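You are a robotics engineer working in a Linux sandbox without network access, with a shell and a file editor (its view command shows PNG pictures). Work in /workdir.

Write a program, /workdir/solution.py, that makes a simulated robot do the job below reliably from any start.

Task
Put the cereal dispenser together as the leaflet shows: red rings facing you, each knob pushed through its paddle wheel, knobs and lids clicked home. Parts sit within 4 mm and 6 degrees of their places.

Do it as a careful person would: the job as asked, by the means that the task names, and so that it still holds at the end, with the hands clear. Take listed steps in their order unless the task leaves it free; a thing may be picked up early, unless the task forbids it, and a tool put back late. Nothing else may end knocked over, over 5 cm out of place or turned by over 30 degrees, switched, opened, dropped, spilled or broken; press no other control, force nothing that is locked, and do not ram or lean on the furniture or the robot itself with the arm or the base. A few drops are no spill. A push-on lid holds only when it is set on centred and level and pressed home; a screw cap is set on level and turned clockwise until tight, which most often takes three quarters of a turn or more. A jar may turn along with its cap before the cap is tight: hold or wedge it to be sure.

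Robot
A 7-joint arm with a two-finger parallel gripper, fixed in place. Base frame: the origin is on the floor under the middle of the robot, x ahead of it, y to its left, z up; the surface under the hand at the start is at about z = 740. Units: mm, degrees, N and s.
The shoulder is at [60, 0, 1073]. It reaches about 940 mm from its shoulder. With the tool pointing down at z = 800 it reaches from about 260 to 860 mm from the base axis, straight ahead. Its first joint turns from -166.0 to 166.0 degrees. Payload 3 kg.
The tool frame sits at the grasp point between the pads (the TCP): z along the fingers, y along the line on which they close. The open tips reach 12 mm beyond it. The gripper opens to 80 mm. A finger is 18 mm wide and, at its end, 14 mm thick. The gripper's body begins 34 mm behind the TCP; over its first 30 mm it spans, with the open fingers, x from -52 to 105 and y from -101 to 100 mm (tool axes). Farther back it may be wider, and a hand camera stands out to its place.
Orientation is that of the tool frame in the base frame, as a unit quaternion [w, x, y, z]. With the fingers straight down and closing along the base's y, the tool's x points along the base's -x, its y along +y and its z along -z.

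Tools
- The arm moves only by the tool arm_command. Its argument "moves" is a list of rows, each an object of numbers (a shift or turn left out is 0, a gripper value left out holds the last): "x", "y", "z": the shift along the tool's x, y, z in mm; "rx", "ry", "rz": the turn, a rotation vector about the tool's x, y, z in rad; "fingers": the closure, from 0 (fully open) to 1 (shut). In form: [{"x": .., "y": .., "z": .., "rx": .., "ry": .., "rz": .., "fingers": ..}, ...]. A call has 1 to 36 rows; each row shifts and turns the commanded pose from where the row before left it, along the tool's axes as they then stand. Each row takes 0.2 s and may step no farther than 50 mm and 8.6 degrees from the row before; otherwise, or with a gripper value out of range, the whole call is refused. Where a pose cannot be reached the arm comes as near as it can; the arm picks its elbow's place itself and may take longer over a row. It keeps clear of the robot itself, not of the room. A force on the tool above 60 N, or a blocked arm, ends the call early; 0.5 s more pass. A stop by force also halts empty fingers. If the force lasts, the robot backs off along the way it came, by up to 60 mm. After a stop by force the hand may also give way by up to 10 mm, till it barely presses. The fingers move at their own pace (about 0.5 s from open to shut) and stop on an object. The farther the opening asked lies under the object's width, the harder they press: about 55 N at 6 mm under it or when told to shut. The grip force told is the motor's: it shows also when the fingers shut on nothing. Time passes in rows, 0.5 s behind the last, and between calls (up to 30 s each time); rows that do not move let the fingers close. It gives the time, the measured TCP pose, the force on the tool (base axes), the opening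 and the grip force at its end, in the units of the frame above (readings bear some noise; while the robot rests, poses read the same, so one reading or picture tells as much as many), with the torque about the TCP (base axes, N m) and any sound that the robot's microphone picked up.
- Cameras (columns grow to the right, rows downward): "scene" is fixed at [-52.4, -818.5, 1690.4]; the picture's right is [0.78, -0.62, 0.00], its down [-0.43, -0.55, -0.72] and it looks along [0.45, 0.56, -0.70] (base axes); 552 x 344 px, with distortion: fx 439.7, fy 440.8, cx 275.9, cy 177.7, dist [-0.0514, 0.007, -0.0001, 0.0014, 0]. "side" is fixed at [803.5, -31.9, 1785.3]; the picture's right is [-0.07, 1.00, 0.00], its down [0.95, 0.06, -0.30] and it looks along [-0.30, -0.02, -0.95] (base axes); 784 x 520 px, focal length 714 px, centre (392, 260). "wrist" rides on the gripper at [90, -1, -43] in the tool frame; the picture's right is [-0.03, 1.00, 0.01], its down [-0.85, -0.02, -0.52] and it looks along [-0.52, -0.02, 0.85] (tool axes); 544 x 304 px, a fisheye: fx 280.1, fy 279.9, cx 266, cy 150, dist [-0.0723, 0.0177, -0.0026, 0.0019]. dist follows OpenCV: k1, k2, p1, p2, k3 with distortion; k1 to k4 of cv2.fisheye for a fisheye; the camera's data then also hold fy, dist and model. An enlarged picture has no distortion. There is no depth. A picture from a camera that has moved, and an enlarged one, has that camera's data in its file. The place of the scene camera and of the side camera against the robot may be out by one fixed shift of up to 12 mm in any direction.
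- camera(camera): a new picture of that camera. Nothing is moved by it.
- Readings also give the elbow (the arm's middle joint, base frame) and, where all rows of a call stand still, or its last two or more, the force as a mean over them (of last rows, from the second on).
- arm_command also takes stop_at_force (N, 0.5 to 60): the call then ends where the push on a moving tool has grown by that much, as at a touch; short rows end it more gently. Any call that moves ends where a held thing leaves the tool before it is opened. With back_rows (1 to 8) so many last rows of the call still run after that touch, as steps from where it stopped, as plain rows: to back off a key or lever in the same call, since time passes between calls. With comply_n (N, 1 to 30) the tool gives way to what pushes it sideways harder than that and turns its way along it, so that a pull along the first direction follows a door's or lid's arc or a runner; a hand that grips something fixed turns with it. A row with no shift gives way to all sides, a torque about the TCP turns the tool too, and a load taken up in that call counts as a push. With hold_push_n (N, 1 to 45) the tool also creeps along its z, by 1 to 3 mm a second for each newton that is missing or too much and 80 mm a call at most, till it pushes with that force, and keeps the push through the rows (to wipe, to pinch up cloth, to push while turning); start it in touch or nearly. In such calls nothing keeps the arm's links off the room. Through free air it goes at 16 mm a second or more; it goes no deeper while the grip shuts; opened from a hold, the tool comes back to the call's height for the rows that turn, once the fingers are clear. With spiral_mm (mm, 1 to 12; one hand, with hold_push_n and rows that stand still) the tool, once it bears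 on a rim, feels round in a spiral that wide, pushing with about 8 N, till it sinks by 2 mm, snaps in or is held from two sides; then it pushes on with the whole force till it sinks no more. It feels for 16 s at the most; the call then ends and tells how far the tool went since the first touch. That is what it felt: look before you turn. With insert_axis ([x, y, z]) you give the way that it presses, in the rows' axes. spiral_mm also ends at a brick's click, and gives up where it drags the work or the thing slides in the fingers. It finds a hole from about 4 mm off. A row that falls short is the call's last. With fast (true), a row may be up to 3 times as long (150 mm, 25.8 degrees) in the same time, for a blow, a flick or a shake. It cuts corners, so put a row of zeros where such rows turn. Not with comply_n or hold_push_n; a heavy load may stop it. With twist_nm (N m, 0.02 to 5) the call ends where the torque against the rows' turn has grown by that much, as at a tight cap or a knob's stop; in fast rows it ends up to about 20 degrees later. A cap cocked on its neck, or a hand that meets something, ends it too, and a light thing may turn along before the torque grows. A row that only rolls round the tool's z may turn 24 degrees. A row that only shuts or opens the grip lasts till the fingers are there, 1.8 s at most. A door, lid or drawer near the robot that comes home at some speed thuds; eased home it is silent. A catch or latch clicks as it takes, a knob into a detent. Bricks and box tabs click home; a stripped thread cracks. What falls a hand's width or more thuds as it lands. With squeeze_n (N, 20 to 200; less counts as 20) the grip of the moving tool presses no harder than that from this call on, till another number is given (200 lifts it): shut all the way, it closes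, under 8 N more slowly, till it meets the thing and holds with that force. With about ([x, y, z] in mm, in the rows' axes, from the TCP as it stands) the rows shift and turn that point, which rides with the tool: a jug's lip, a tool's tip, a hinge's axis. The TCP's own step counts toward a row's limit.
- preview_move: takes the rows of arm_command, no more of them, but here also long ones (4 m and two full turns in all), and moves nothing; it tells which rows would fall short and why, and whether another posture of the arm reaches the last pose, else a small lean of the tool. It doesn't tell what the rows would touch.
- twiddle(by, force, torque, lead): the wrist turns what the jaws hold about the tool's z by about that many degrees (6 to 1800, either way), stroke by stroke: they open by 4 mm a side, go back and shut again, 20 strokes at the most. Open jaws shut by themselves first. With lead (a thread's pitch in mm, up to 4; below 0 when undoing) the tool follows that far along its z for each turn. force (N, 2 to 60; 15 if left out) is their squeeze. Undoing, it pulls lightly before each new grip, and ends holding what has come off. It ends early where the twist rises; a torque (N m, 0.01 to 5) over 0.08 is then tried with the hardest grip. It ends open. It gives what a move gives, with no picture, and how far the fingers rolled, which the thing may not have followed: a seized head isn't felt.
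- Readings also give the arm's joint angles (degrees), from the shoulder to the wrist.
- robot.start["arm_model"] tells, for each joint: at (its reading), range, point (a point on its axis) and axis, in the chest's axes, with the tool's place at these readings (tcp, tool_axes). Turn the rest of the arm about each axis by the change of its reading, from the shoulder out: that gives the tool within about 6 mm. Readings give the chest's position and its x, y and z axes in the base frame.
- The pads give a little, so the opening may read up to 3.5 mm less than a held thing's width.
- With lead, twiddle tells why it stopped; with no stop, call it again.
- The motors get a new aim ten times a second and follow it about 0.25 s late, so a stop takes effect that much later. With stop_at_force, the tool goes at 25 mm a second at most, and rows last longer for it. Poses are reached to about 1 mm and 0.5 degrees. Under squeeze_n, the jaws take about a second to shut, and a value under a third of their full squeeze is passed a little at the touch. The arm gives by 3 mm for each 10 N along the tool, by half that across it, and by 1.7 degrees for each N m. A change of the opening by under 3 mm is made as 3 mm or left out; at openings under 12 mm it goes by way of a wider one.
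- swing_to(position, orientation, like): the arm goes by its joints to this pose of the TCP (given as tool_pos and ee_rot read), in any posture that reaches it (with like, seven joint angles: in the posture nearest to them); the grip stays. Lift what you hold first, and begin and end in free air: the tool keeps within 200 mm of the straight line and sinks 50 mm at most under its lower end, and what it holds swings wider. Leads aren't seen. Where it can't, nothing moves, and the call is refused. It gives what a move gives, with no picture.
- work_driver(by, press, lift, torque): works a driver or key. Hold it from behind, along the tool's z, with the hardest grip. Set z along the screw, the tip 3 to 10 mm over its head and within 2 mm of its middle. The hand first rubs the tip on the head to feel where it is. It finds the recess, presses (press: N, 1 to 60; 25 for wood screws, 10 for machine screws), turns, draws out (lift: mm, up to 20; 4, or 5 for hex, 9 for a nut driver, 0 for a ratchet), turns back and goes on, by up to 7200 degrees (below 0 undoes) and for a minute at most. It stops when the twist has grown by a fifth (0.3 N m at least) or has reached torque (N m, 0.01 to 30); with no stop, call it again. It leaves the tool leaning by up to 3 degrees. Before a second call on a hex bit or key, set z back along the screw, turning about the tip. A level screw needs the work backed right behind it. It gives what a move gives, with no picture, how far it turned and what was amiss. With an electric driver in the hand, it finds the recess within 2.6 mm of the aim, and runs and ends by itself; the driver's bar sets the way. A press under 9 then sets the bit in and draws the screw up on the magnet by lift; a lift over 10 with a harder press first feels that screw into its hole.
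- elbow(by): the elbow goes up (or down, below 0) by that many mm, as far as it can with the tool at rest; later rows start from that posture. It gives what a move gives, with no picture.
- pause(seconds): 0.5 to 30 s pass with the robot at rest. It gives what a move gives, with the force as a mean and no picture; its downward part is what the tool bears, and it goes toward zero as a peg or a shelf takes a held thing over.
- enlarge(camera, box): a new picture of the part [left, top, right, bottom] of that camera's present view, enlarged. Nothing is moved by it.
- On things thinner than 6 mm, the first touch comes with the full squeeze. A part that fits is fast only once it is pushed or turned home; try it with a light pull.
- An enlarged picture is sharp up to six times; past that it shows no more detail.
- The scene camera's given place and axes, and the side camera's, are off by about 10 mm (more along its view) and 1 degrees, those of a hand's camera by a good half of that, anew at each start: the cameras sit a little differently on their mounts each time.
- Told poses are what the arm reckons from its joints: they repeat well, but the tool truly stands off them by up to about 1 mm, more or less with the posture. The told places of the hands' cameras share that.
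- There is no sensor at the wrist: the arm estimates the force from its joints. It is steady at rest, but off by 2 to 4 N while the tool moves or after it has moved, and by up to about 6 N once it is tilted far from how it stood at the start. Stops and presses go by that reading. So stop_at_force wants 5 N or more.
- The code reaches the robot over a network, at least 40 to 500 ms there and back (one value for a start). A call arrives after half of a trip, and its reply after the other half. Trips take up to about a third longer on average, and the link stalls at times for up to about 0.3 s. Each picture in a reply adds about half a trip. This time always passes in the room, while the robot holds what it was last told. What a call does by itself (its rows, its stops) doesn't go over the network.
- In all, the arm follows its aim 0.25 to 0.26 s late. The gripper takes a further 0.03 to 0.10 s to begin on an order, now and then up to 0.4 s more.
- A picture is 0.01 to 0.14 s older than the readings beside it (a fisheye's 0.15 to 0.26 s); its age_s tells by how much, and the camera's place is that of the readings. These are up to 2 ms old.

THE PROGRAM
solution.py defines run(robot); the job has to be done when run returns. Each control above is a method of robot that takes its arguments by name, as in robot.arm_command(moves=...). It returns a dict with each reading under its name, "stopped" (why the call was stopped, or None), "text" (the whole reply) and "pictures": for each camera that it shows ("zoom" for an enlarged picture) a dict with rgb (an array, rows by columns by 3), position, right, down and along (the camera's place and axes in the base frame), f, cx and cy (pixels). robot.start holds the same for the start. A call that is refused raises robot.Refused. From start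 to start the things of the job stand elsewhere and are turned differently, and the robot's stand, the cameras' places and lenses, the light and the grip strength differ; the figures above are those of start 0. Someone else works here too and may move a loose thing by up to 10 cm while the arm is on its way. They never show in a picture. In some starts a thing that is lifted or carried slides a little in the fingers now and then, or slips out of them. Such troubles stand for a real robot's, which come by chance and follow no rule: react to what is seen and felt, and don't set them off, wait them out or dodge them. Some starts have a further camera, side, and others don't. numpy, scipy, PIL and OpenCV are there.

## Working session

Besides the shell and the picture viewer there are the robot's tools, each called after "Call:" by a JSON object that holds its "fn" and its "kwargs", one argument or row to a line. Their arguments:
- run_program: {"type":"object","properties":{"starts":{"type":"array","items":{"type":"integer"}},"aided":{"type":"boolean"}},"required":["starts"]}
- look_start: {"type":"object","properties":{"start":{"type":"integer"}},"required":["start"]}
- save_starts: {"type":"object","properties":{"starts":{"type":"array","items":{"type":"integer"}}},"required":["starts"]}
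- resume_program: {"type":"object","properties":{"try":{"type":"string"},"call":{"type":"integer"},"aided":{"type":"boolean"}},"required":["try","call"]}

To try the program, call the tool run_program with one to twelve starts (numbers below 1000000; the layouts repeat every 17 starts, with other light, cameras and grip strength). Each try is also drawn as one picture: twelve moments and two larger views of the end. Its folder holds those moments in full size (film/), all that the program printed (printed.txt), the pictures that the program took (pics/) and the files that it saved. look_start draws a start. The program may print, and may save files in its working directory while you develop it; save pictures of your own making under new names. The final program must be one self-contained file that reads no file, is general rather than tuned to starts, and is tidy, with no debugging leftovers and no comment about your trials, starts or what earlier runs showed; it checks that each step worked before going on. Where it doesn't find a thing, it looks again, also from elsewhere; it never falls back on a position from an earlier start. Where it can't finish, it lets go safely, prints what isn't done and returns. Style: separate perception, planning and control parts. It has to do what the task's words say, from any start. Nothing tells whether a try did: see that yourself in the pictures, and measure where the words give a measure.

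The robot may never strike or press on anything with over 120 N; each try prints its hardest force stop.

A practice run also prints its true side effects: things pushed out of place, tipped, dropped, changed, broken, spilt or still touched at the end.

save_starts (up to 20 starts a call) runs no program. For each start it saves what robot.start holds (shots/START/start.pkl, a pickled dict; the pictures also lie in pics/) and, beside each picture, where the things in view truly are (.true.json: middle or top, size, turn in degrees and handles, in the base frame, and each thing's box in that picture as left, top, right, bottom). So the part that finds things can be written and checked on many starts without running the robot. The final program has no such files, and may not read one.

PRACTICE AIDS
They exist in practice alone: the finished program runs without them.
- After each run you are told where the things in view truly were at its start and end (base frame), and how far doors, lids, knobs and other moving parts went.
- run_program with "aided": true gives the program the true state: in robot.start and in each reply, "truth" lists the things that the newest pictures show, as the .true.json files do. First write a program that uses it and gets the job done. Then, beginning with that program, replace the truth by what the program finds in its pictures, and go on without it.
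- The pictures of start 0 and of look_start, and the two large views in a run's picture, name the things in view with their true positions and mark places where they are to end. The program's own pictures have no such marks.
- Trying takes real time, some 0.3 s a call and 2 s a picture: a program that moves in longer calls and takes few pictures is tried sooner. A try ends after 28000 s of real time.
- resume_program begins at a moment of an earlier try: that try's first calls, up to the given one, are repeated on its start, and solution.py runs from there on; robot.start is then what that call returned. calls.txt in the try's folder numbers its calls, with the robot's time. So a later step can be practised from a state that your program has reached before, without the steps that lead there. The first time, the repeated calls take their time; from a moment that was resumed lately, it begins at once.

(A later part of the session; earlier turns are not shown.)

```bash
cd /workdir && cat src/d_picture.py src/e_fit.py src/h_kinematics.py src/k_arm.py dev/t_survey.py
```

```text
# ======================================================================================================
# Perception
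# ======================================================================================================

class Picture:
    """A picture of the wrist camera. An enlarged one counts only as far as it lies within a whole one."""

    def __init__(self, data, opening=80.0, whole=None):
        self.data = data
        self.rgb = np.asarray(data["rgb"], np.uint8)
        self.size = np.array(self.rgb.shape[1::-1])
        self.focal = data["f"]
        axes = Rotation.from_matrix(np.c_[data["right"], data["down"], data["along"]]).as_matrix()
        self.told = pose(data["position"], axes)
        self.whole = whole
        self.opening = opening
        self._tones = {}

    def project(self, points):
        """Column and row of points that are given in the camera's frame."""
        flat = points[..., :2] / np.maximum(points[..., 2:], 1.0)
        if self.data.get("model") == "fisheye":
            radius = np.maximum(norm(flat, axis=-1, keepdims=True), 1e-9)
            angle = np.arctan(radius)
            flat = flat / radius * angle * np.polyval([*self.data["dist"][3::-1], 1], angle ** 2)
        return flat * (self.focal, self.data.get("fy", self.focal)) + (self.data["cx"] - 0.5, self.data["cy"] - 0.5)

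    def shows(self, points):
        """Which of the points, given in the camera's frame, fall within the picture."""
        pixels = self.project(points)
        inside = np.all((pixels > 2) & (pixels < self.size - 3), axis=-1)
        inside &= points[..., 2] > 0.55 * norm(points, axis=-1)
        return inside if self.whole is None else inside & self.whole.shows(points)

    def tones(self, pixels, blur):
        """Logarithmic colours at a grid of pixels, so that contrast does not depend on the light."""
        if blur not in self._tones:
            smooth = cv2.GaussianBlur(self.rgb.astype(np.float32), (0, 0), blur)
            self._tones[blur] = np.log(smooth + 25)
        return cv2.remap(self._tones[blur], pixels.astype(np.float32), None, cv2.INTER_LINEAR,
                         borderMode=cv2.BORDER_REPLICATE)

    def edges_across(self, pixels, normals, reach, stride, keep=6):
        """The clearest edges along each normal: their offsets in pixels and their clarity from 0 to 1."""
        count = max(int(np.ceil(reach / stride)), 4) + 2
        offsets = stride * np.arange(-count, count + 1.0)
        lines = pixels[:, None] + offsets[:, None] * normals[:, None]
        along = stride * normals[:, None, ::-1] * (1, -1)
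        strips = [self.tones(lines + side * along, 0.7 * stride) for side in (-3, -1.5, 0, 1.5, 3)]
        profile = np.mean(strips, axis=0)
        slope = norm(profile[:, 2:] - profile[:, :-2], axis=2)
        askew = norm(strips[3] - strips[1], axis=2)[:, 2:-2]
        before, middle, after = slope[:, :-2], slope[:, 1:-1], slope[:, 2:]
        faint = max(3.5 * np.percentile(slope, 35), 0.025)
        clarity = middle ** 2 / (middle ** 2 + faint ** 2 + 2 * askew ** 2)
        clarity *= (middle / (middle.max(1, keepdims=True) + 1e-9)) ** 0.3 * ((middle > before) & (middle >= after))
        between = 0.5 * (before - after) / np.minimum(before - 2 * middle + after, -1e-9)
        places = offsets[2:-2] + stride * np.clip(between, -0.5, 0.5)
        best = np.argsort(-clarity, axis=1)[:, :keep]
        return np.take_along_axis(places, best, 1), np.take_along_axis(clarity, best, 1)


@dataclass
class Sight:
    """A shape in a picture; place(values) gives its pose in the camera's frame for the values being fitted."""
    picture: Picture
    shape: Shape
    place: object
    blockers: list  # other shapes, each with its pose in the camera's frame

    def visible(self, values, spacing):
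        place = self.place(values)
        points, directions = self.shape.outline(inv(place)[:3, 3], spacing)
        seen = self.picture.shows(carry(place, points))
        for shape, its_place in self.blockers:
            back = inv(its_place)
            seen[seen] = ~shape.hides(back[:3, 3], carry(back @ place, points[seen]))
        return points[seen], directions[seen]

    def measure(self, values, spread, share):
        """Searches for edges across the outline, as far as that share of the spread can move it.

        Gives, in strides of the search: each point's motion per unit of spread, and its edges with their clarity.
        """
        place, project = self.place(values), self.picture.project
        corners = self.shape.triangles.reshape(-1, 3)
        pixel = norm(carry(place, corners.mean(0))) / self.picture.focal
        points, directions = self.visible(values, max(3 * pixel, np.ptp(corners, axis=0).max() / 70))
        if len(points) < 8:
            return None
        pixels = project(carry(place, points))
        normals = unit(project(carry(place, points + 0.1 * directions)) - pixels)[:, ::-1] * (1, -1)
        moved = [project(carry(self.place(values + step), points)) - pixels for step in np.diag(spread) / 100]
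        motion = 100 * np.einsum("kij,ij->ik", np.array(moved), normals)
        reach = 2.2 * share * np.percentile(norm(motion, axis=1), 80)
        stride = round(max(1.0, 0.22 / pixel, reach / 16), 1)
        offsets, clarity = self.picture.edges_across(pixels, normals, reach, stride)
        return motion / stride, offsets / stride, clarity


@dataclass
class Fit:
    values: np.ndarray
    support: float  # the mean clarity of the edges that lie on the fitted outline
    count: int


def agreement(offsets, clarity, predicted, width):
    return (clarity * np.exp(-0.5 * ((offsets - predicted[..., None]) / width) ** 2)).max(-1)


def settle(motion, offsets, clarity, step, so_far, widths):
    """Least squares that weighs each edge by how well it already agrees; values are in units of the spread."""
    for width in widths:
        misses = offsets - (motion @ step)[:, None]
        weights = clarity * np.exp(-0.5 * (misses / width) ** 2)
        weights /= (weights.sum(1, keepdims=True) + 0.15) * 6 * width ** 2
        stiffness = motion.T @ (motion * weights.sum(1)[:, None]) + np.eye(len(step))
        step = step + np.linalg.solve(stiffness, motion.T @ (weights * misses).sum(1) - so_far - step)
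    return step


def likely_steps(motion, offsets, clarity, share):
    """Out of many trial steps, the few that put most of the outline on edges."""
    thin = slice(None, None, max(1, len(motion) // 250))
    motion, offsets, clarity = motion[thin], offsets[thin], clarity[thin]
    trials = share * np.random.default_rng(0).standard_normal((3000, motion.shape[1]))
    table = agreement(offsets, clarity, np.arange(-25.0, 26)[:, None], 1.8)
    cells = np.clip(np.rint(trials @ motion.T).astype(int) + 25, 0, 50)
    return trials[np.argsort(-np.take_along_axis(table, cells, 0).mean(1))[:8]]


def fit(sights, spread):
    """The values, each expected within its spread of zero, that lay the shapes on the pictures' edges."""
    spread = np.asarray(spread, float)
    so_far = np.zeros(len(spread))
    for share in (1.0, 0.3, 0.08, 0.0):
        measured = [found for sight in sights if (found := sight.measure(so_far * spread, spread, share))]
        if not measured:
            return Fit(0 * spread, 0.0, 0)
        motion, offsets, clarity = map(np.concatenate, zip(*measured))
        starts = [0 * spread, *(likely_steps(motion, offsets, clarity, share) if share > 0.1 else [])]
        steps = [settle(motion, offsets, clarity, start, so_far, (2.2, 1.8, 1.5, 1.2, 1, 1, 1)) for start in starts]
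        supports = [agreement(offsets, clarity, motion @ step, 1.2).mean() for step in steps]
        best = np.argmax([support - 0.002 * norm(so_far + step) ** 2 for support, step in zip(supports, steps)])
        so_far = so_far + steps[best]
    return Fit(so_far * spread, supports[best], len(motion))


# ======================================================================================================
# Planning
# ======================================================================================================

def hand(position, yaw=0.0, pitch=0.0):
    """A tool pose with the fingers down. The camera trails the heading yaw; pitch swings the tips ahead."""
    return upright(position, yaw) @ turn("y", 180 - pitch)


class Kinematics:
    """The arm's joints: where they put the tool, and a posture with the elbow up for a pose."""

    def __init__(self, reading):
        model = reading["arm_model"]
        chest = pose(reading["chest position"], np.transpose(reading["chest axes"]))
        self.zero = np.array(model["at"])
        self.points = carry(chest, model["point"])
        self.axes = unit(np.array(model["axis"]) @ chest[:3, :3].T)
        self.tool = chest @ pose(model["tcp"], np.transpose(model["tool_axes"]))
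        self.low, self.high = np.transpose(model["range"]) + np.array([[5], [-5]])
        self.low[3] = 36  # short of the stretched elbow

    def forward(self, joints):
        """The tool's pose, and a point and the direction of each joint's axis."""
        link, points, axes = np.eye(4), [], []
        for point, axis, angle in zip(self.points, self.axes, joints - self.zero):
            points.append(carry(link, point))
            axes.append(link[:3, :3] @ axis)
            spin = cv2.Rodrigues(axis * np.radians(angle))[0]
            link = link @ pose(point - spin @ point, spin)
        return link @ self.tool, np.array(points), np.array(axes)

    def posture(self, target):
        """Joint angles that reach the pose, or None."""
        azimuth = bearing(target[:3, 3] - self.points[0])
        middle = (self.low[6] + self.high[6]) / 2
        roll = middle + wrap(azimuth - bearing(target[:3, 1]) + 90 - middle)
        easy = np.clip([azimuth, 10, 0, 115, 0, 55, roll], self.low + 1, self.high - 1)
        pull = np.array([0.002, 0.002, 0.03, 0.002, 0.01, 0.002, 0.002])

        def misses(joints):
            tool = self.forward(joints)[0]
            twist = cv2.Rodrigues(tool[:3, :3] @ target[:3, :3].T)[0].ravel()
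            return np.r_[tool[:3, 3] - target[:3, 3], 200 * twist, pull * (joints - easy)]

        def slopes(joints):
            tool, points, axes = self.forward(joints)
            return np.r_[np.radians(np.c_[np.cross(axes, tool[:3, 3] - points), 200 * axes].T), np.diag(pull)]

        best = least_squares(misses, easy, slopes, (self.low, self.high), ftol=1e-3, max_nfev=60)
        return best.x if norm(best.fun[:6]) < 1.0 else None

    def forearm(self, joints):
        """Balls that cover the forearm and the wrist: their middles and radii."""
        _, points, axes = self.forward(joints)
        wrist, along, across = points[5], axes[4], axes[5]
        last = points[6] + axes[6] * ((wrist - points[6]) @ axes[6])
        middles = [wrist, wrist + 78 * across, wrist + 80 * across - 75 * along, wrist + 45 * across - 150 * along,
                   wrist - 230 * along, last - 35 * axes[6], last + 25 * axes[6], last + 70 * axes[6]]
        return np.array(middles), np.array([55, 55, 45, 55, 60, 52, 52, 48])


# ======================================================================================================
# Control
# ======================================================================================================

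class Setback(Exception):
    """A step did not go as planned."""


class Arm:
    """Moves the tool to poses in the base frame. It tracks the commanded pose, from which rows are counted."""

    def __init__(self, robot):
        self.robot = robot
        self.clicks = 0
        self._note(robot.start)
        self.aim = self.pose.copy()

    def _note(self, reply):
        axes = Rotation.from_quat(np.roll(reply["ee_rot"], -1)).as_matrix()
        self.pose = pose(reply["tool_pos"], axes)
        self.joints = np.array(reply["joint angles"])
        self.force = np.array(reply["contact_force"])
        self.opening = reply["width"]
        self.clicks += "click" in reply["text"]
        self.rested = False
        return not reply["stopped"]

    def _rows(self, target, pace):
        step = step_between(self.aim, target)
        count = max(1, int(np.ceil(max(norm(step[:3]) / pace, norm(step[3:]) / min(8.0, pace)))))
        rows = []
        for done in range(count):
            way = nudge(step * done / count)[:3, :3].T @ step[:3]
            rows.append(dict(zip(("x", "y", "z", "rx", "ry", "rz"), (np.r_[way, np.radians(step[3:])] / count).tolist())))
        return rows

    def move(self, target, pace=30.0, **options):
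        """Goes straight to the pose, by pace mm a row. Tells whether it got there without being stopped."""
        rows = self._rows(target, pace)
        arrived = all(self._note(self.robot.arm_command(moves=rows[first:first + 36], **options))
                      for first in range(0, len(rows), 36))
        distance, angle = gap(self.pose, target)
        on_course = arrived and distance < 3 + 0.35 * norm(self.force) and angle < 5
        self.aim = target.copy() if on_course and "comply_n" not in options else self.pose.copy()
        return arrived and distance < 15

    def swing(self, target, joints):
        """Goes to the pose by the joints, into the given posture."""
        quaternion = np.roll(Rotation.from_matrix(target[:3, :3]).as_quat(), 1)
        arrived = self._note(self.robot.swing_to(position=target[:3, 3].tolist(), orientation=quaternion.tolist(),
                                                 like=joints.tolist()))
        self.aim = target.copy() if arrived else self.pose.copy()
        return arrived

    def set_fingers(self, opening, **options):
        closure = float(np.clip(1 - opening / 80, 0, 1))
        self._note(self.robot.arm_command(moves=[{"fingers": closure}], **options))

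    def rest(self):
        """Lets the arm settle, so that pictures and forces are those of the pose that it tells."""
        if not self.rested:
            self._note(self.robot.pause(seconds=0.5))
            self.rested = True


import pickle
def run(robot):
    arm=Arm(robot); kin=Kinematics(robot.start); whole=Picture(robot.start['pictures']['wrist']); mount=inv(arm.pose)@whole.told
    log=[]
    def snap(tag,box=None):
        arm.rest()
        r=robot.enlarge(camera='wrist',box=box) if box else robot.camera(camera='wrist')
        log.append(dict(tag=tag,pic=list(r['pictures'].values())[0],T=arm.pose.copy(),w=arm.opening,truth=r.get('truth')))
    tilt=np.degrees(np.arctan2(-mount[0,2],mount[2,2]))
    def go(eye,yaw,off):
        T=hand((0,0,0),yaw,off-tilt);T[:3,3]=np.array(eye)-T[:3,:3]@mount[:3,3];q=kin.posture(T)
        if q is None: print('no ik',eye,yaw,off);return False
        arm.swing(T,q);print(q.round(),(arm.joints-q).round());return True
    def polar(r,a,z): return np.array([r*np.cos(np.radians(a)),r*np.sin(np.radians(a)),z])
    arm.move(shift(z=1150-arm.pose[2,3])@arm.pose,45)
    for a,w in ((-25,10),(5,50),(35,30)):
        go(polar(350,a,1200),a,18);arm.set_fingers(w);snap('fingers',[int(266-65-w*1.5),215,int(266+65+w*1.5),304]);arm.set_fingers(80);snap('survey')
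    st=[t for t in robot.start['truth'] if t['name']=='dispenser stand'][0]['centre'];az=bearing(st);r=min(norm(st[:2])+20,680)
    for a in (24,0,-24):
        if go(polar(r,az+a,1150),az+a,12): snap('survey')
    for yaw,off,d in ((-55,40,300),(0,42,360),(75,30,290),(170,22,300)):
        if go(np.array(st)+polar(-d*np.sin(np.radians(off)),az+yaw,d*np.cos(np.radians(off))),az+yaw,off): snap('stand',[121,5,411,295])
    pickle.dump(dict(log=log,truth=robot.start['truth'],whole=robot.start['pictures']['wrist']),open('log.pkl','wb'))
```

```bash
cd /workdir && cat dev/dump.py mont.py && python -c "
import pickle
d=pickle.load(open('runs/008_start0/log.pkl','rb'))
for t in d['truth']: print(t)
print([ (l['tag'], l['pic']['rgb'].shape) for l in d['log']])
"; cat runs/008_start0/calls.txt | head -20
```

```text
import pickle,numpy as np,cv2,sys,glob,os
for f in glob.glob('/tmp/l??.png'): os.remove(f)
L=pickle.load(open(sys.argv[1]+'/log.pkl','rb'))
for i,l in enumerate(L):
    im=l['pic']['rgb'][...,::-1].copy()
    cv2.putText(im,str(i),(5,20),0,.7,(0,255,255),2)
    cv2.imwrite(f'/tmp/l{i:02d}.png',im)
import sys
from PIL import Image
out,nc=sys.argv[1],int(sys.argv[2]); fs=sys.argv[3:]
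sc=1
if fs[0].startswith('x'): sc=float(fs[0][1:]); fs=fs[1:]
ims=[Image.open(f).convert('RGB') for f in fs]
ims=[i.resize((int(i.width*sc),int(i.height*sc)),Image.LANCZOS) for i in ims]
w=max(i.width for i in ims);h=max(i.height for i in ims)
nr=(len(ims)+nc-1)//nc
M=Image.new('RGB',(w*nc,h*nr))
for j,im in enumerate(ims): M.paste(im,((j%nc)*w,(j//nc)*h))
M.save(out)
{'name': 'dispenser stand', 'centre': [599.0, -103.0, 798.0], 'size': [251.0, 156.0, 116.0], 'yaw': -96.0, 'tilt': 0, 'foot_top_z': [740.0, 855.0]}
{'name': 'crumb tray', 'centre': [417.0, -48.0, 749.0], 'size': [201.0, 111.0, 18.0], 'yaw': 81.0, 'tilt': 0, 'foot_top_z': [740.0, 758.0]}
{'name': 'chute', 'centre': [417.0, 179.0, 770.0], 'size': [56.0, 60.0, 56.0], 'yaw': -95.0, 'tilt': 90, 'foot_top_z': [740.0, 800.0]}
{'name': 'paddle wheel', 'centre': [549.0, 245.0, 770.0], 'size': [45.0, 45.0, 46.0], 'yaw': 87.0, 'tilt': 90, 'foot_top_z': [748.0, 792.0]}
{'name': 'clear hopper', 'centre': [658.0, 156.0, 808.0], 'size': [86.0, 86.0, 136.0], 'yaw': -23.0, 'tilt': 0, 'foot_top_z': [740.0, 875.0]}
{'name': 'chute', 'centre': [461.0, 256.0, 770.0], 'size': [56.0, 60.0, 56.0], 'yaw': -74.0, 'tilt': 90, 'foot_top_z': [740.0, 800.0]}
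{'name': 'paddle wheel', 'centre': [544.0, 165.0, 770.0], 'size': [45.0, 45.0, 46.0], 'yaw': 87.0, 'tilt': 90, 'foot_top_z': [748.0, 792.0]}
{'name': 'clear hopper', 'centre': [669.0, 302.0, 808.0], 'size': [86.0, 86.0, 136.0], 'yaw': 43.0, 'tilt': 0, 'foot_top_z': [740.0, 875.0]}
{'name': 'wing knob', 'centre': [389.0, -242.0, 748.0], 'size': [42.0, 16.0, 81.0], 'yaw': -118.0, 'tilt': 90, 'foot_top_z': [740.0, 756.0]}
{'name': 'square lid', 'centre': [595.0, -339.0, 757.0], 'size': [88.0, 88.0, 34.0], 'yaw': -96.0, 'tilt': 0, 'foot_top_z': [740.0, 774.0]}
{'name': 'wing knob', 'centre': [317.0, -316.0, 748.0], 'size': [42.0, 16.0, 81.0], 'yaw': -92.0, 'tilt': 90, 'foot_top_z': [740.0, 756.0]}
{'name': 'square lid', 'centre': [425.0, -343.0, 757.0], 'size': [88.0, 88.0, 34.0], 'yaw': -105.0, 'tilt': 0, 'foot_top_z': [740.0, 774.0]}
{'name': 'wheel rest', 'centre': [547.0, 205.0, 746.0], 'size': [151.0, 60.0, 13.0], 'yaw': -93.0, 'tilt': 0, 'foot_top_z': [740.0, 753.0]}
[('fingers', (544, 544, 3)), ('survey', (304, 544, 3)), ('fingers', (544, 544, 3)), ('survey', (304, 544, 3)), ('fingers', (544, 544, 3)), ('survey', (304, 544, 3)), ('survey', (304, 544, 3)), ('survey', (304, 544, 3)), ('survey', (304, 544, 3)), ('stand', (544, 544, 3)), ('stand', (544, 544, 3)), ('stand', (544, 544, 3)), ('stand', (544, 544, 3))]
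1 1.2 s arm_command
2 3.1 s swing_to
3 4.3 s arm_command
4 5.4 s pause
5 5.5 s enlarge
6 6.7 s arm_command
7 7.7 s pause
8 7.8 s camera
9 9.7 s swing_to
10 10.7 s arm_command
11 11.8 s pause
12 11.9 s enlarge
13 12.9 s arm_command
14 14.0 s pause
15 14.0 s camera
16 15.8 s swing_to
17 17.0 s arm_command
18 18.1 s pause
19 18.2 s enlarge
20 19.4 s arm_command
```

View /workdir/start0/pics/000_side.png

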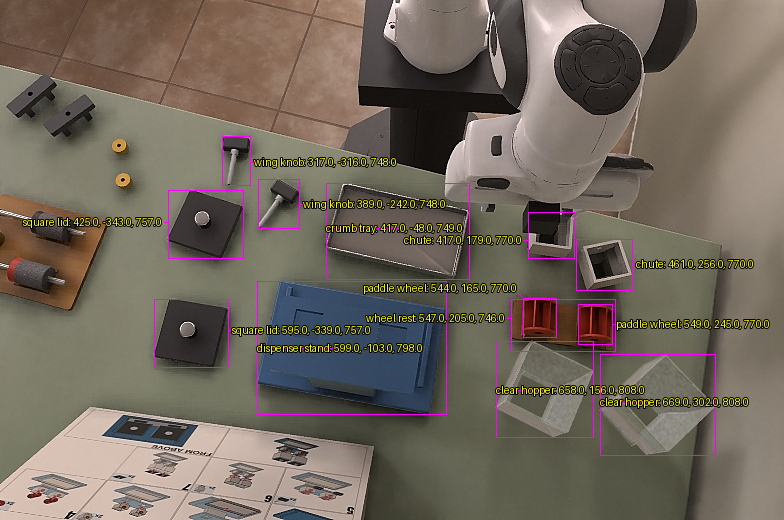

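```bash
cd /workdir && cat > dev/dump.py <<'E'
import pickle,numpy as np,cv2,sys,glob,os
for f in glob.glob('/tmp/l??.png'): os.remove(f)
L=pickle.load(open(sys.argv[1]+'/log.pkl','rb'))
if isinstance(L,dict): L=L['log']
for i,l in enumerate(L):
    im=l['pic']['rgb'][...,::-1].copy()
    cv2.putText(im,str(i),(5,20),0,.7,(0,255,255),2)
    cv2.imwrite(f'/tmp/l{i:02d}.png',im)
E
python dev/dump.py runs/008_start0 && python mont.py v/m.png 3 /tmp/l01.png /tmp/l03.png /tmp/l05.png /tmp/l06.png /tmp/l07.png /tmp/l08.png && python mont.py v/m2.png 4 x0.7 /tmp/l00.png /tmp/l02.png /tmp/l04.png /tmp/l09.png /tmp/l10.png /tmp/l11.png /tmp/l12.png
```

```text
(no output)
```

View /workdir/v/m.png

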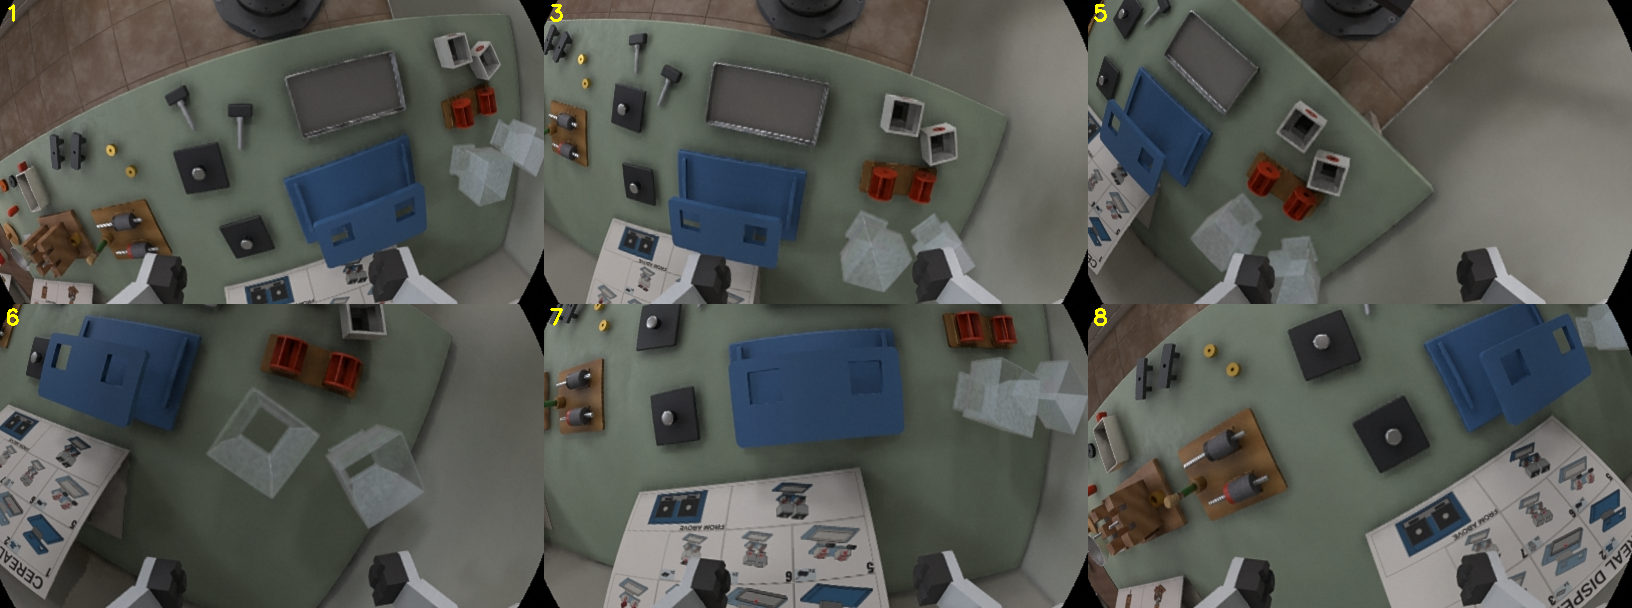

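View /workdir/v/m2.png

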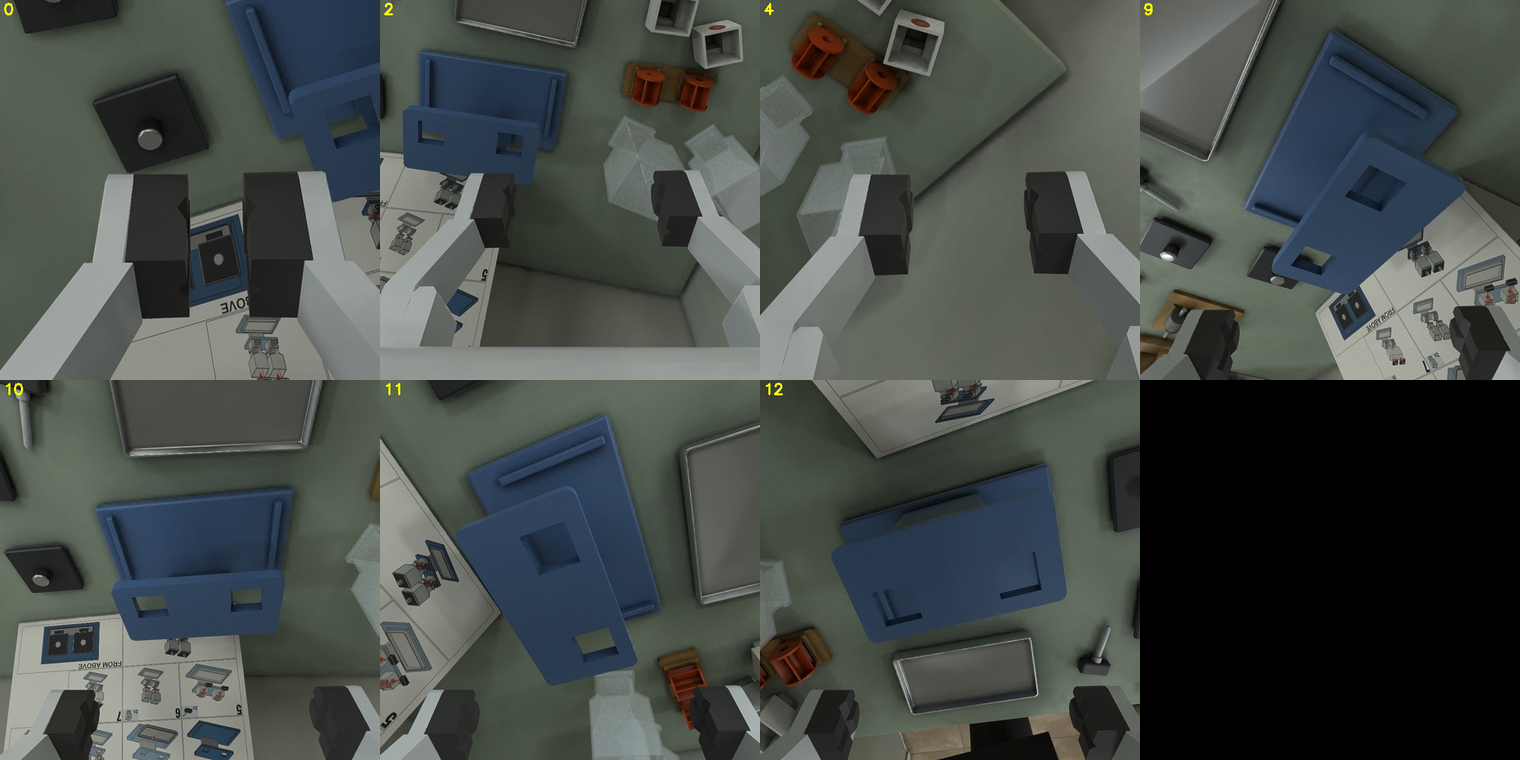

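```bash
cd /workdir && sed -i 's/;print(q.round(),(arm.joints-q).round())//; s/r=min(norm(st\[:2\])+20,680)/r=560/; s/az+a,12)/az+a,24)/' dev/t_survey.py && cat src/[a-k]*.py dev/t_survey.py > solution.py
```

```text
(no output)
```

Call:
{"fn": "run_program", "kwargs": {
  "starts": [9,10,11,12,13,14,15,16],
  "aided": true
}}

```text
start 9: the program ran to its end; ended at 55 s after 43 calls; force stops 0; side effects: none; picture: runs/009_start9/film.png
truly, at the start (base frame, mm): dispenser stand middle [550.0, 95.0, 803.0], turned -78.0 degrees; crumb tray middle [375.0, 49.0, 758.0], turned -78.0 degrees; chute middle [339.0, 262.0, 777.0], turned -64.0 degrees; paddle wheel middle [433.0, 368.0, 778.0], turned 101.0 degrees; clear hopper middle [623.0, 310.0, 813.0], turned 162.0 degrees; chute middle [322.0, 428.0, 777.0], turned -83.0 degrees; paddle wheel middle [447.0, 295.0, 778.0], turned 101.0 degrees; clear hopper middle [552.0, 431.0, 813.0], turned 84.0 degrees; wing knob middle [414.0, -93.0, 757.0], turned -87.0 degrees; square lid middle [551.0, -104.0, 765.0], turned -21.0 degrees; wing knob middle [373.0, -164.0, 757.0], turned -82.0 degrees; square lid middle [442.0, -251.0, 765.0], turned 54.0 degrees; wheel rest middle [440.0, 331.0, 756.0], turned -79.0 degrees
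truly, at the end (base frame, mm): dispenser stand middle [550.0, 95.0, 803.0], turned -78.0 degrees; crumb tray middle [375.0, 49.0, 758.0], turned -78.0 degrees; chute middle [339.0, 262.0, 777.0], turned -64.0 degrees; paddle wheel middle [433.0, 368.0, 778.0], turned 101.0 degrees; clear hopper middle [623.0, 310.0, 813.0], turned 162.0 degrees; chute middle [322.0, 428.0, 777.0], turned -83.0 degrees; paddle wheel middle [447.0, 295.0, 778.0], turned 101.0 degrees; clear hopper middle [552.0, 431.0, 813.0], turned 84.0 degrees; wing knob middle [414.0, -93.0, 757.0], turned -87.0 degrees; square lid middle [551.0, -104.0, 765.0], turned -21.0 degrees; wing knob middle [373.0, -164.0, 757.0], turned -82.0 degrees; square lid middle [442.0, -251.0, 765.0], turned 54.0 degrees; leaflet middle [838.0, -95.0, 886.0], turned -85.0 degrees; wheel rest middle [440.0, 331.0, 756.0], turned -79.0 degrees

start 10: the program ran to its end; ended at 51 s after 43 calls; force stops 0; side effects: none; picture: runs/009_start10/film.png
truly, at the start (base frame, mm): dispenser stand middle [672.0, 229.0, 803.0], turned -121.0 degrees; crumb tray middle [440.0, 263.0, 753.0], turned -64.0 degrees; chute middle [497.0, 478.0, 774.0], turned -92.0 degrees; paddle wheel middle [565.0, 563.0, 774.0], turned 136.0 degrees; clear hopper middle [436.0, 633.0, 813.0], turned -60.0 degrees; chute middle [364.0, 477.0, 774.0], turned -76.0 degrees; paddle wheel middle [624.0, 505.0, 774.0], turned -44.0 degrees; clear hopper middle [737.0, 494.0, 813.0], turned 84.0 degrees; wing knob middle [479.0, 70.0, 752.0], turned -94.0 degrees; square lid middle [746.0, -14.0, 761.0], turned -18.0 degrees; wing knob middle [582.0, -26.0, 752.0], turned -100.0 degrees; square lid middle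 [509.0, -116.0, 761.0], turned 160.0 degrees; thumb nut middle [555.0, -227.0, 752.0], turned -96.0 degrees; thumb nut middle [624.0, -244.0, 752.0], turned -66.0 degrees; axle keeper middle [521.0, -335.0, 760.0], turned -32.0 degrees; long roller middle [708.0, -249.0, 771.0], turned 88.0 degrees
truly, at the end (base frame, mm): dispenser stand middle [672.0, 229.0, 803.0], turned -121.0 degrees; crumb tray middle [440.0, 263.0, 753.0], turned -64.0 degrees; chute middle [497.0, 478.0, 774.0], turned -92.0 degrees; paddle wheel middle [565.0, 563.0, 774.0], turned 136.0 degrees; clear hopper middle [436.0, 633.0, 813.0], turned -60.0 degrees; chute middle [364.0, 477.0, 774.0], turned -76.0 degrees; paddle wheel middle [624.0, 505.0, 774.0], turned -44.0 degrees; clear hopper middle [737.0, 494.0, 813.0], turned 84.0 degrees; wing knob middle [479.0, 70.0, 752.0], turned -94.0 degrees; square lid middle [746.0, -14.0, 761.0], turned -18.0 degrees; wing knob middle [582.0, -26.0, 752.0], turned -100.0 degrees; square lid middle [509.0, -116.0, 761.0], turned 160.0 degrees; leaflet middle [965.0, 220.0, 866.0], turned -77.0 degrees; wheel rest middle [595.0, 534.0, 750.0], turned -44.0 degrees

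start 11: the program ran to its end; ended at 49 s after 43 calls; force stops 0; side effects: none; picture: runs/009_start11/film.png
truly, at the start (base frame, mm): dispenser stand middle [654.0, -87.0, 791.0], turned -86.0 degrees; crumb tray middle [463.0, -18.0, 742.0], turned -104.0 degrees; chute middle [443.0, 167.0, 763.0], turned -98.0 degrees; paddle wheel middle [601.0, 260.0, 763.0], turned 66.0 degrees; clear hopper middle [777.0, 115.0, 801.0], turned 108.0 degrees; chute middle [504.0, 295.0, 763.0], turned -111.0 degrees; paddle wheel middle [568.0, 187.0, 763.0], turned 66.0 degrees; clear hopper middle [713.0, 281.0, 801.0], turned -100.0 degrees; wing knob middle [410.0, -167.0, 741.0], turned -64.0 degrees; square lid middle [626.0, -339.0, 750.0], turned 95.0 degrees; wing knob middle [494.0, -295.0, 741.0], turned -96.0 degrees; square lid middle [468.0, -388.0, 750.0], turned 155.0 degrees
truly, at the end (base frame, mm): dispenser stand middle [654.0, -87.0, 791.0], turned -86.0 degrees; crumb tray middle [463.0, -18.0, 742.0], turned -104.0 degrees; chute middle [443.0, 167.0, 763.0], turned -98.0 degrees; paddle wheel middle [601.0, 260.0, 763.0], turned 66.0 degrees; clear hopper middle [777.0, 115.0, 801.0], turned 108.0 degrees; chute middle [504.0, 295.0, 763.0], turned -111.0 degrees; paddle wheel middle [568.0, 187.0, 763.0], turned 66.0 degrees; clear hopper middle [713.0, 281.0, 801.0], turned -100.0 degrees; wing knob middle [410.0, -167.0, 741.0], turned -64.0 degrees; square lid middle [626.0, -339.0, 750.0], turned 95.0 degrees; wing knob middle [494.0, -295.0, 741.0], turned -96.0 degrees; square lid middle [468.0, -388.0, 750.0], turned 155.0 degrees; leaflet middle [875.0, -304.0, 864.0], turned -110.0 degrees; wheel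 rest middle [585.0, 224.0, 739.0], turned -114.0 degrees

start 12: the program ran to its end; ended at 52 s after 43 calls; force stops 0; side effects: none; picture: runs/009_start12/film.png
truly, at the start (base frame, mm): dispenser stand middle [665.0, 16.0, 806.0], turned -83.0 degrees; crumb tray middle [488.0, 37.0, 759.0], turned -77.0 degrees; chute middle [409.0, 233.0, 779.0], turned -78.0 degrees; paddle wheel middle [515.0, 360.0, 779.0], turned -87.0 degrees; clear hopper middle [780.0, 223.0, 815.0], turned 30.0 degrees; chute middle [387.0, 397.0, 779.0], turned -97.0 degrees; paddle wheel middle [515.0, 282.0, 779.0], turned 90.0 degrees; clear hopper middle [694.0, 367.0, 815.0], turned 156.0 degrees; wing knob middle [446.0, -145.0, 758.0], turned -89.0 degrees; square lid middle [614.0, -189.0, 766.0], turned 47.0 degrees; wing knob middle [428.0, -233.0, 758.0], turned -102.0 degrees; square lid middle [422.0, -346.0, 766.0], turned 171.0 degrees
truly, at the end (base frame, mm): dispenser stand middle [665.0, 16.0, 806.0], turned -83.0 degrees; crumb tray middle [488.0, 37.0, 759.0], turned -77.0 degrees; chute middle [409.0, 233.0, 779.0], turned -78.0 degrees; paddle wheel middle [515.0, 360.0, 779.0], turned -87.0 degrees; clear hopper middle [780.0, 223.0, 815.0], turned 30.0 degrees; chute middle [387.0, 397.0, 779.0], turned -97.0 degrees; paddle wheel middle [515.0, 282.0, 779.0], turned 90.0 degrees; clear hopper middle [694.0, 367.0, 815.0], turned 156.0 degrees; wing knob middle [446.0, -145.0, 758.0], turned -89.0 degrees; square lid middle [614.0, -189.0, 766.0], turned 47.0 degrees; wing knob middle [428.0, -233.0, 758.0], turned -102.0 degrees; square lid middle [422.0, -346.0, 766.0], turned 171.0 degrees; leaflet middle [907.0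, -126.0, 883.0], turned -86.0 degrees; wheel rest middle [515.0, 321.0, 756.0], turned -90.0 degrees

start 13: the program ran to its end; ended at 48 s after 43 calls; force stops 0; side effects: none; picture: runs/009_start13/film.png
truly, at the start (base frame, mm): dispenser stand middle [594.0, 79.0, 796.0], turned -95.0 degrees; crumb tray middle [415.0, 160.0, 746.0], turned -106.0 degrees; chute middle [381.0, 323.0, 768.0], turned -76.0 degrees; paddle wheel middle [546.0, 411.0, 768.0], turned 59.0 degrees; clear hopper middle [695.0, 354.0, 806.0], turned -107.0 degrees; chute middle [429.0, 454.0, 768.0], turned -70.0 degrees; paddle wheel middle [505.0, 342.0, 768.0], turned 59.0 degrees; clear hopper middle [695.0, 492.0, 806.0], turned -22.0 degrees; wing knob middle [428.0, -49.0, 745.0], turned -55.0 degrees; square lid middle [616.0, -175.0, 755.0], turned -155.0 degrees; wing knob middle [405.0, -146.0, 745.0], turned -82.0 degrees; square lid middle [420.0, -243.0, 755.0], turned 22.0 degrees; wheel rest middle [526.0, 376.0, 744.0], turned -121.0 degrees
truly, at the end (base frame, mm): dispenser stand middle [594.0, 79.0, 796.0], turned -95.0 degrees; crumb tray middle [415.0, 160.0, 746.0], turned -106.0 degrees; chute middle [381.0, 323.0, 768.0], turned -76.0 degrees; paddle wheel middle [546.0, 411.0, 768.0], turned 59.0 degrees; clear hopper middle [695.0, 354.0, 806.0], turned -107.0 degrees; chute middle [429.0, 454.0, 768.0], turned -70.0 degrees; paddle wheel middle [505.0, 342.0, 768.0], turned 59.0 degrees; clear hopper middle [695.0, 492.0, 806.0], turned -22.0 degrees; wing knob middle [428.0, -49.0, 745.0], turned -55.0 degrees; square lid middle [616.0, -175.0, 755.0], turned -155.0 degrees; wing knob middle [405.0, -146.0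, 745.0], turned -82.0 degrees; square lid middle [420.0, -243.0, 755.0], turned 22.0 degrees; leaflet middle [834.0, -177.0, 866.0], turned -94.0 degrees; wheel rest middle [526.0, 376.0, 744.0], turned -121.0 degrees

start 14: the program ran to its end; ended at 49 s after 43 calls; force stops 0; side effects: none; picture: runs/009_start14/film.png
truly, at the start (base frame, mm): dispenser stand middle [779.0, 70.0, 792.0], turned 107.0 degrees; crumb tray middle [591.0, 107.0, 746.0], turned -70.0 degrees; chute middle [468.0, 296.0, 766.0], turned -93.0 degrees; paddle wheel middle [576.0, 376.0, 766.0], turned 84.0 degrees; clear hopper middle [765.0, 296.0, 802.0], turned -28.0 degrees; chute middle [446.0, 381.0, 766.0], turned -128.0 degrees; paddle wheel middle [568.0, 300.0, 766.0], turned -97.0 degrees; clear hopper middle [749.0, 452.0, 802.0], turned 29.0 degrees; wing knob middle [569.0, -49.0, 745.0], turned -90.0 degrees; square lid middle [825.0, -150.0, 754.0], turned -71.0 degrees; wing knob middle [588.0, -152.0, 745.0], turned -78.0 degrees; square lid middle [699.0, -138.0, 754.0], turned -68.0 degrees; thumb nut middle [580.0, -373.0, 746.0], turned -39.0 degrees; thumb nut middle [644.0, -372.0, 746.0], turned -95.0 degrees; axle keeper middle [602.0, -447.0, 753.0], turned -58.0 degrees
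truly, at the end (base frame, mm): dispenser stand middle [779.0, 70.0, 792.0], turned 107.0 degrees; crumb tray middle [591.0, 107.0, 746.0], turned -70.0 degrees; chute middle [468.0, 296.0, 766.0], turned -93.0 degrees; paddle wheel middle [576.0, 376.0, 766.0], turned 84.0 degrees; clear hopper middle [765.0, 296.0, 802.0], turned -28.0 degrees; chute middle [446.0, 381.0, 766.0], turned -128.0 degrees; paddle wheel middle [568.0, 300.0, 766.0], turned -97.0 degrees; clear hopper middle [749.0, 452.0, 802.0], turned 29.0 degrees; wing knob middle [569.0, -49.0, 745.0], turned -90.0 degrees; square lid middle [825.0, -150.0, 754.0], turned -71.0 degrees; wing knob middle [588.0, -152.0, 745.0], turned -78.0 degrees; square lid middle [699.0, -138.0, 754.0], turned -68.0 degrees; leaflet middle [1021.0, -66.0, 877.0], turned -77.0 degrees; wheel rest middle [572.0, 338.0, 744.0], turned -96.0 degrees

start 15: the program ran to its end; ended at 55 s after 43 calls; force stops 0; side effects: none; picture: runs/009_start15/film.png
truly, at the start (base frame, mm): dispenser stand middle [521.0, 123.0, 803.0], turned 99.0 degrees; crumb tray middle [364.0, 135.0, 758.0], turned -85.0 degrees; chute middle [352.0, 370.0, 778.0], turned -66.0 degrees; paddle wheel middle [452.0, 414.0, 778.0], turned -101.0 degrees; clear hopper middle [559.0, 398.0, 812.0], turned -69.0 degrees; chute middle [343.0, 496.0, 778.0], turned -54.0 degrees; paddle wheel middle [437.0, 341.0, 778.0], turned 75.0 degrees; clear hopper middle [501.0, 535.0, 812.0], turned 89.0 degrees; wing knob middle [340.0, -6.0, 757.0], turned -71.0 degrees; square lid middle [545.0, -144.0, 765.0], turned -49.0 degrees; wing knob middle [393.0, -105.0, 757.0], turned -108.0 degrees; square lid middle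 [387.0, -227.0, 765.0], turned -130.0 degrees; thumb nut middle [438.0, -318.0, 758.0], turned -45.0 degrees; long roller middle [527.0, -362.0, 775.0], turned 125.0 degrees; leaflet middle [799.0, -68.0, 891.0], turned -88.0 degrees; thumb nut middle [390.0, -356.0, 758.0], turned -55.0 degrees
truly, at the end (base frame, mm): dispenser stand middle [521.0, 123.0, 803.0], turned 99.0 degrees; crumb tray middle [364.0, 135.0, 758.0], turned -85.0 degrees; chute middle [352.0, 370.0, 778.0], turned -66.0 degrees; paddle wheel middle [452.0, 414.0, 778.0], turned -101.0 degrees; clear hopper middle [559.0, 398.0, 812.0], turned -69.0 degrees; chute middle [343.0, 496.0, 778.0], turned -54.0 degrees; paddle wheel middle [437.0, 341.0, 778.0], turned 75.0 degrees; clear hopper middle [501.0, 535.0, 812.0], turned 89.0 degrees; wing knob middle [340.0, -6.0, 757.0], turned -71.0 degrees; square lid middle [545.0, -144.0, 765.0], turned -49.0 degrees; wing knob middle [393.0, -105.0, 757.0], turned -108.0 degrees; square lid middle [387.0, -227.0, 765.0], turned -130.0 degrees; leaflet middle [799.0, -68.0, 891.0], turned -88.0 degrees; wheel rest middle [444.0, 377.0, 756.0], turned -101.0 degrees

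start 16: the program ran to its end; ended at 46 s after 43 calls; force stops 0; side effects: none; picture: runs/009_start16/film.png
truly, at the start (base frame, mm): dispenser stand middle [563.0, -120.0, 802.0], turned -98.0 degrees; crumb tray middle [391.0, -66.0, 750.0], turned -91.0 degrees; chute middle [359.0, 114.0, 773.0], turned -103.0 degrees; paddle wheel middle [520.0, 216.0, 773.0], turned -125.0 degrees; clear hopper middle [655.0, 153.0, 813.0], turned -97.0 degrees; chute middle [380.0, 244.0, 773.0], turned -91.0 degrees; paddle wheel middle [469.0, 147.0, 773.0], turned -124.0 degrees; clear hopper middle [704.0, 285.0, 813.0], turned -23.0 degrees; wing knob middle [368.0, -232.0, 749.0], turned -102.0 degrees; square lid middle [563.0, -384.0, 758.0], turned 170.0 degrees; wing knob middle [406.0, -310.0, 749.0], turned -90.0 degrees; square lid middle [359.0, -406.0, 758.0], turned -94.0 degrees; thumb nut middle [320.0, -516.0, 749.0], turned -56.0 degrees; thumb nut middle [396.0, -518.0, 749.0], turned -121.0 degrees; long roller middle [470.0, -597.0, 768.0], turned 82.0 degrees; axle keeper middle [353.0, -632.0, 759.0], turned -130.0 degrees
truly, at the end (base frame, mm): dispenser stand middle [563.0, -120.0, 802.0], turned -98.0 degrees; crumb tray middle [391.0, -66.0, 750.0], turned -91.0 degrees; chute middle [359.0, 114.0, 773.0], turned -103.0 degrees; paddle wheel middle [520.0, 216.0, 773.0], turned -125.0 degrees; clear hopper middle [655.0, 153.0, 813.0], turned -97.0 degrees; chute middle [380.0, 244.0, 773.0], turned -91.0 degrees; paddle wheel middle [469.0, 147.0, 773.0], turned -124.0 degrees; clear hopper middle [704.0, 285.0, 813.0], turned -23.0 degrees; wing knob middle [368.0, -232.0, 749.0], turned -102.0 degrees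; square lid middle [563.0, -384.0, 758.0], turned 170.0 degrees; wing knob middle [406.0, -310.0, 749.0], turned -90.0 degrees; square lid middle [359.0, -406.0, 758.0], turned -94.0 degrees; leaflet middle [766.0, -327.0, 874.0], turned -100.0 degrees; wheel rest middle [495.0, 181.0, 747.0], turned -126.0 degrees
```

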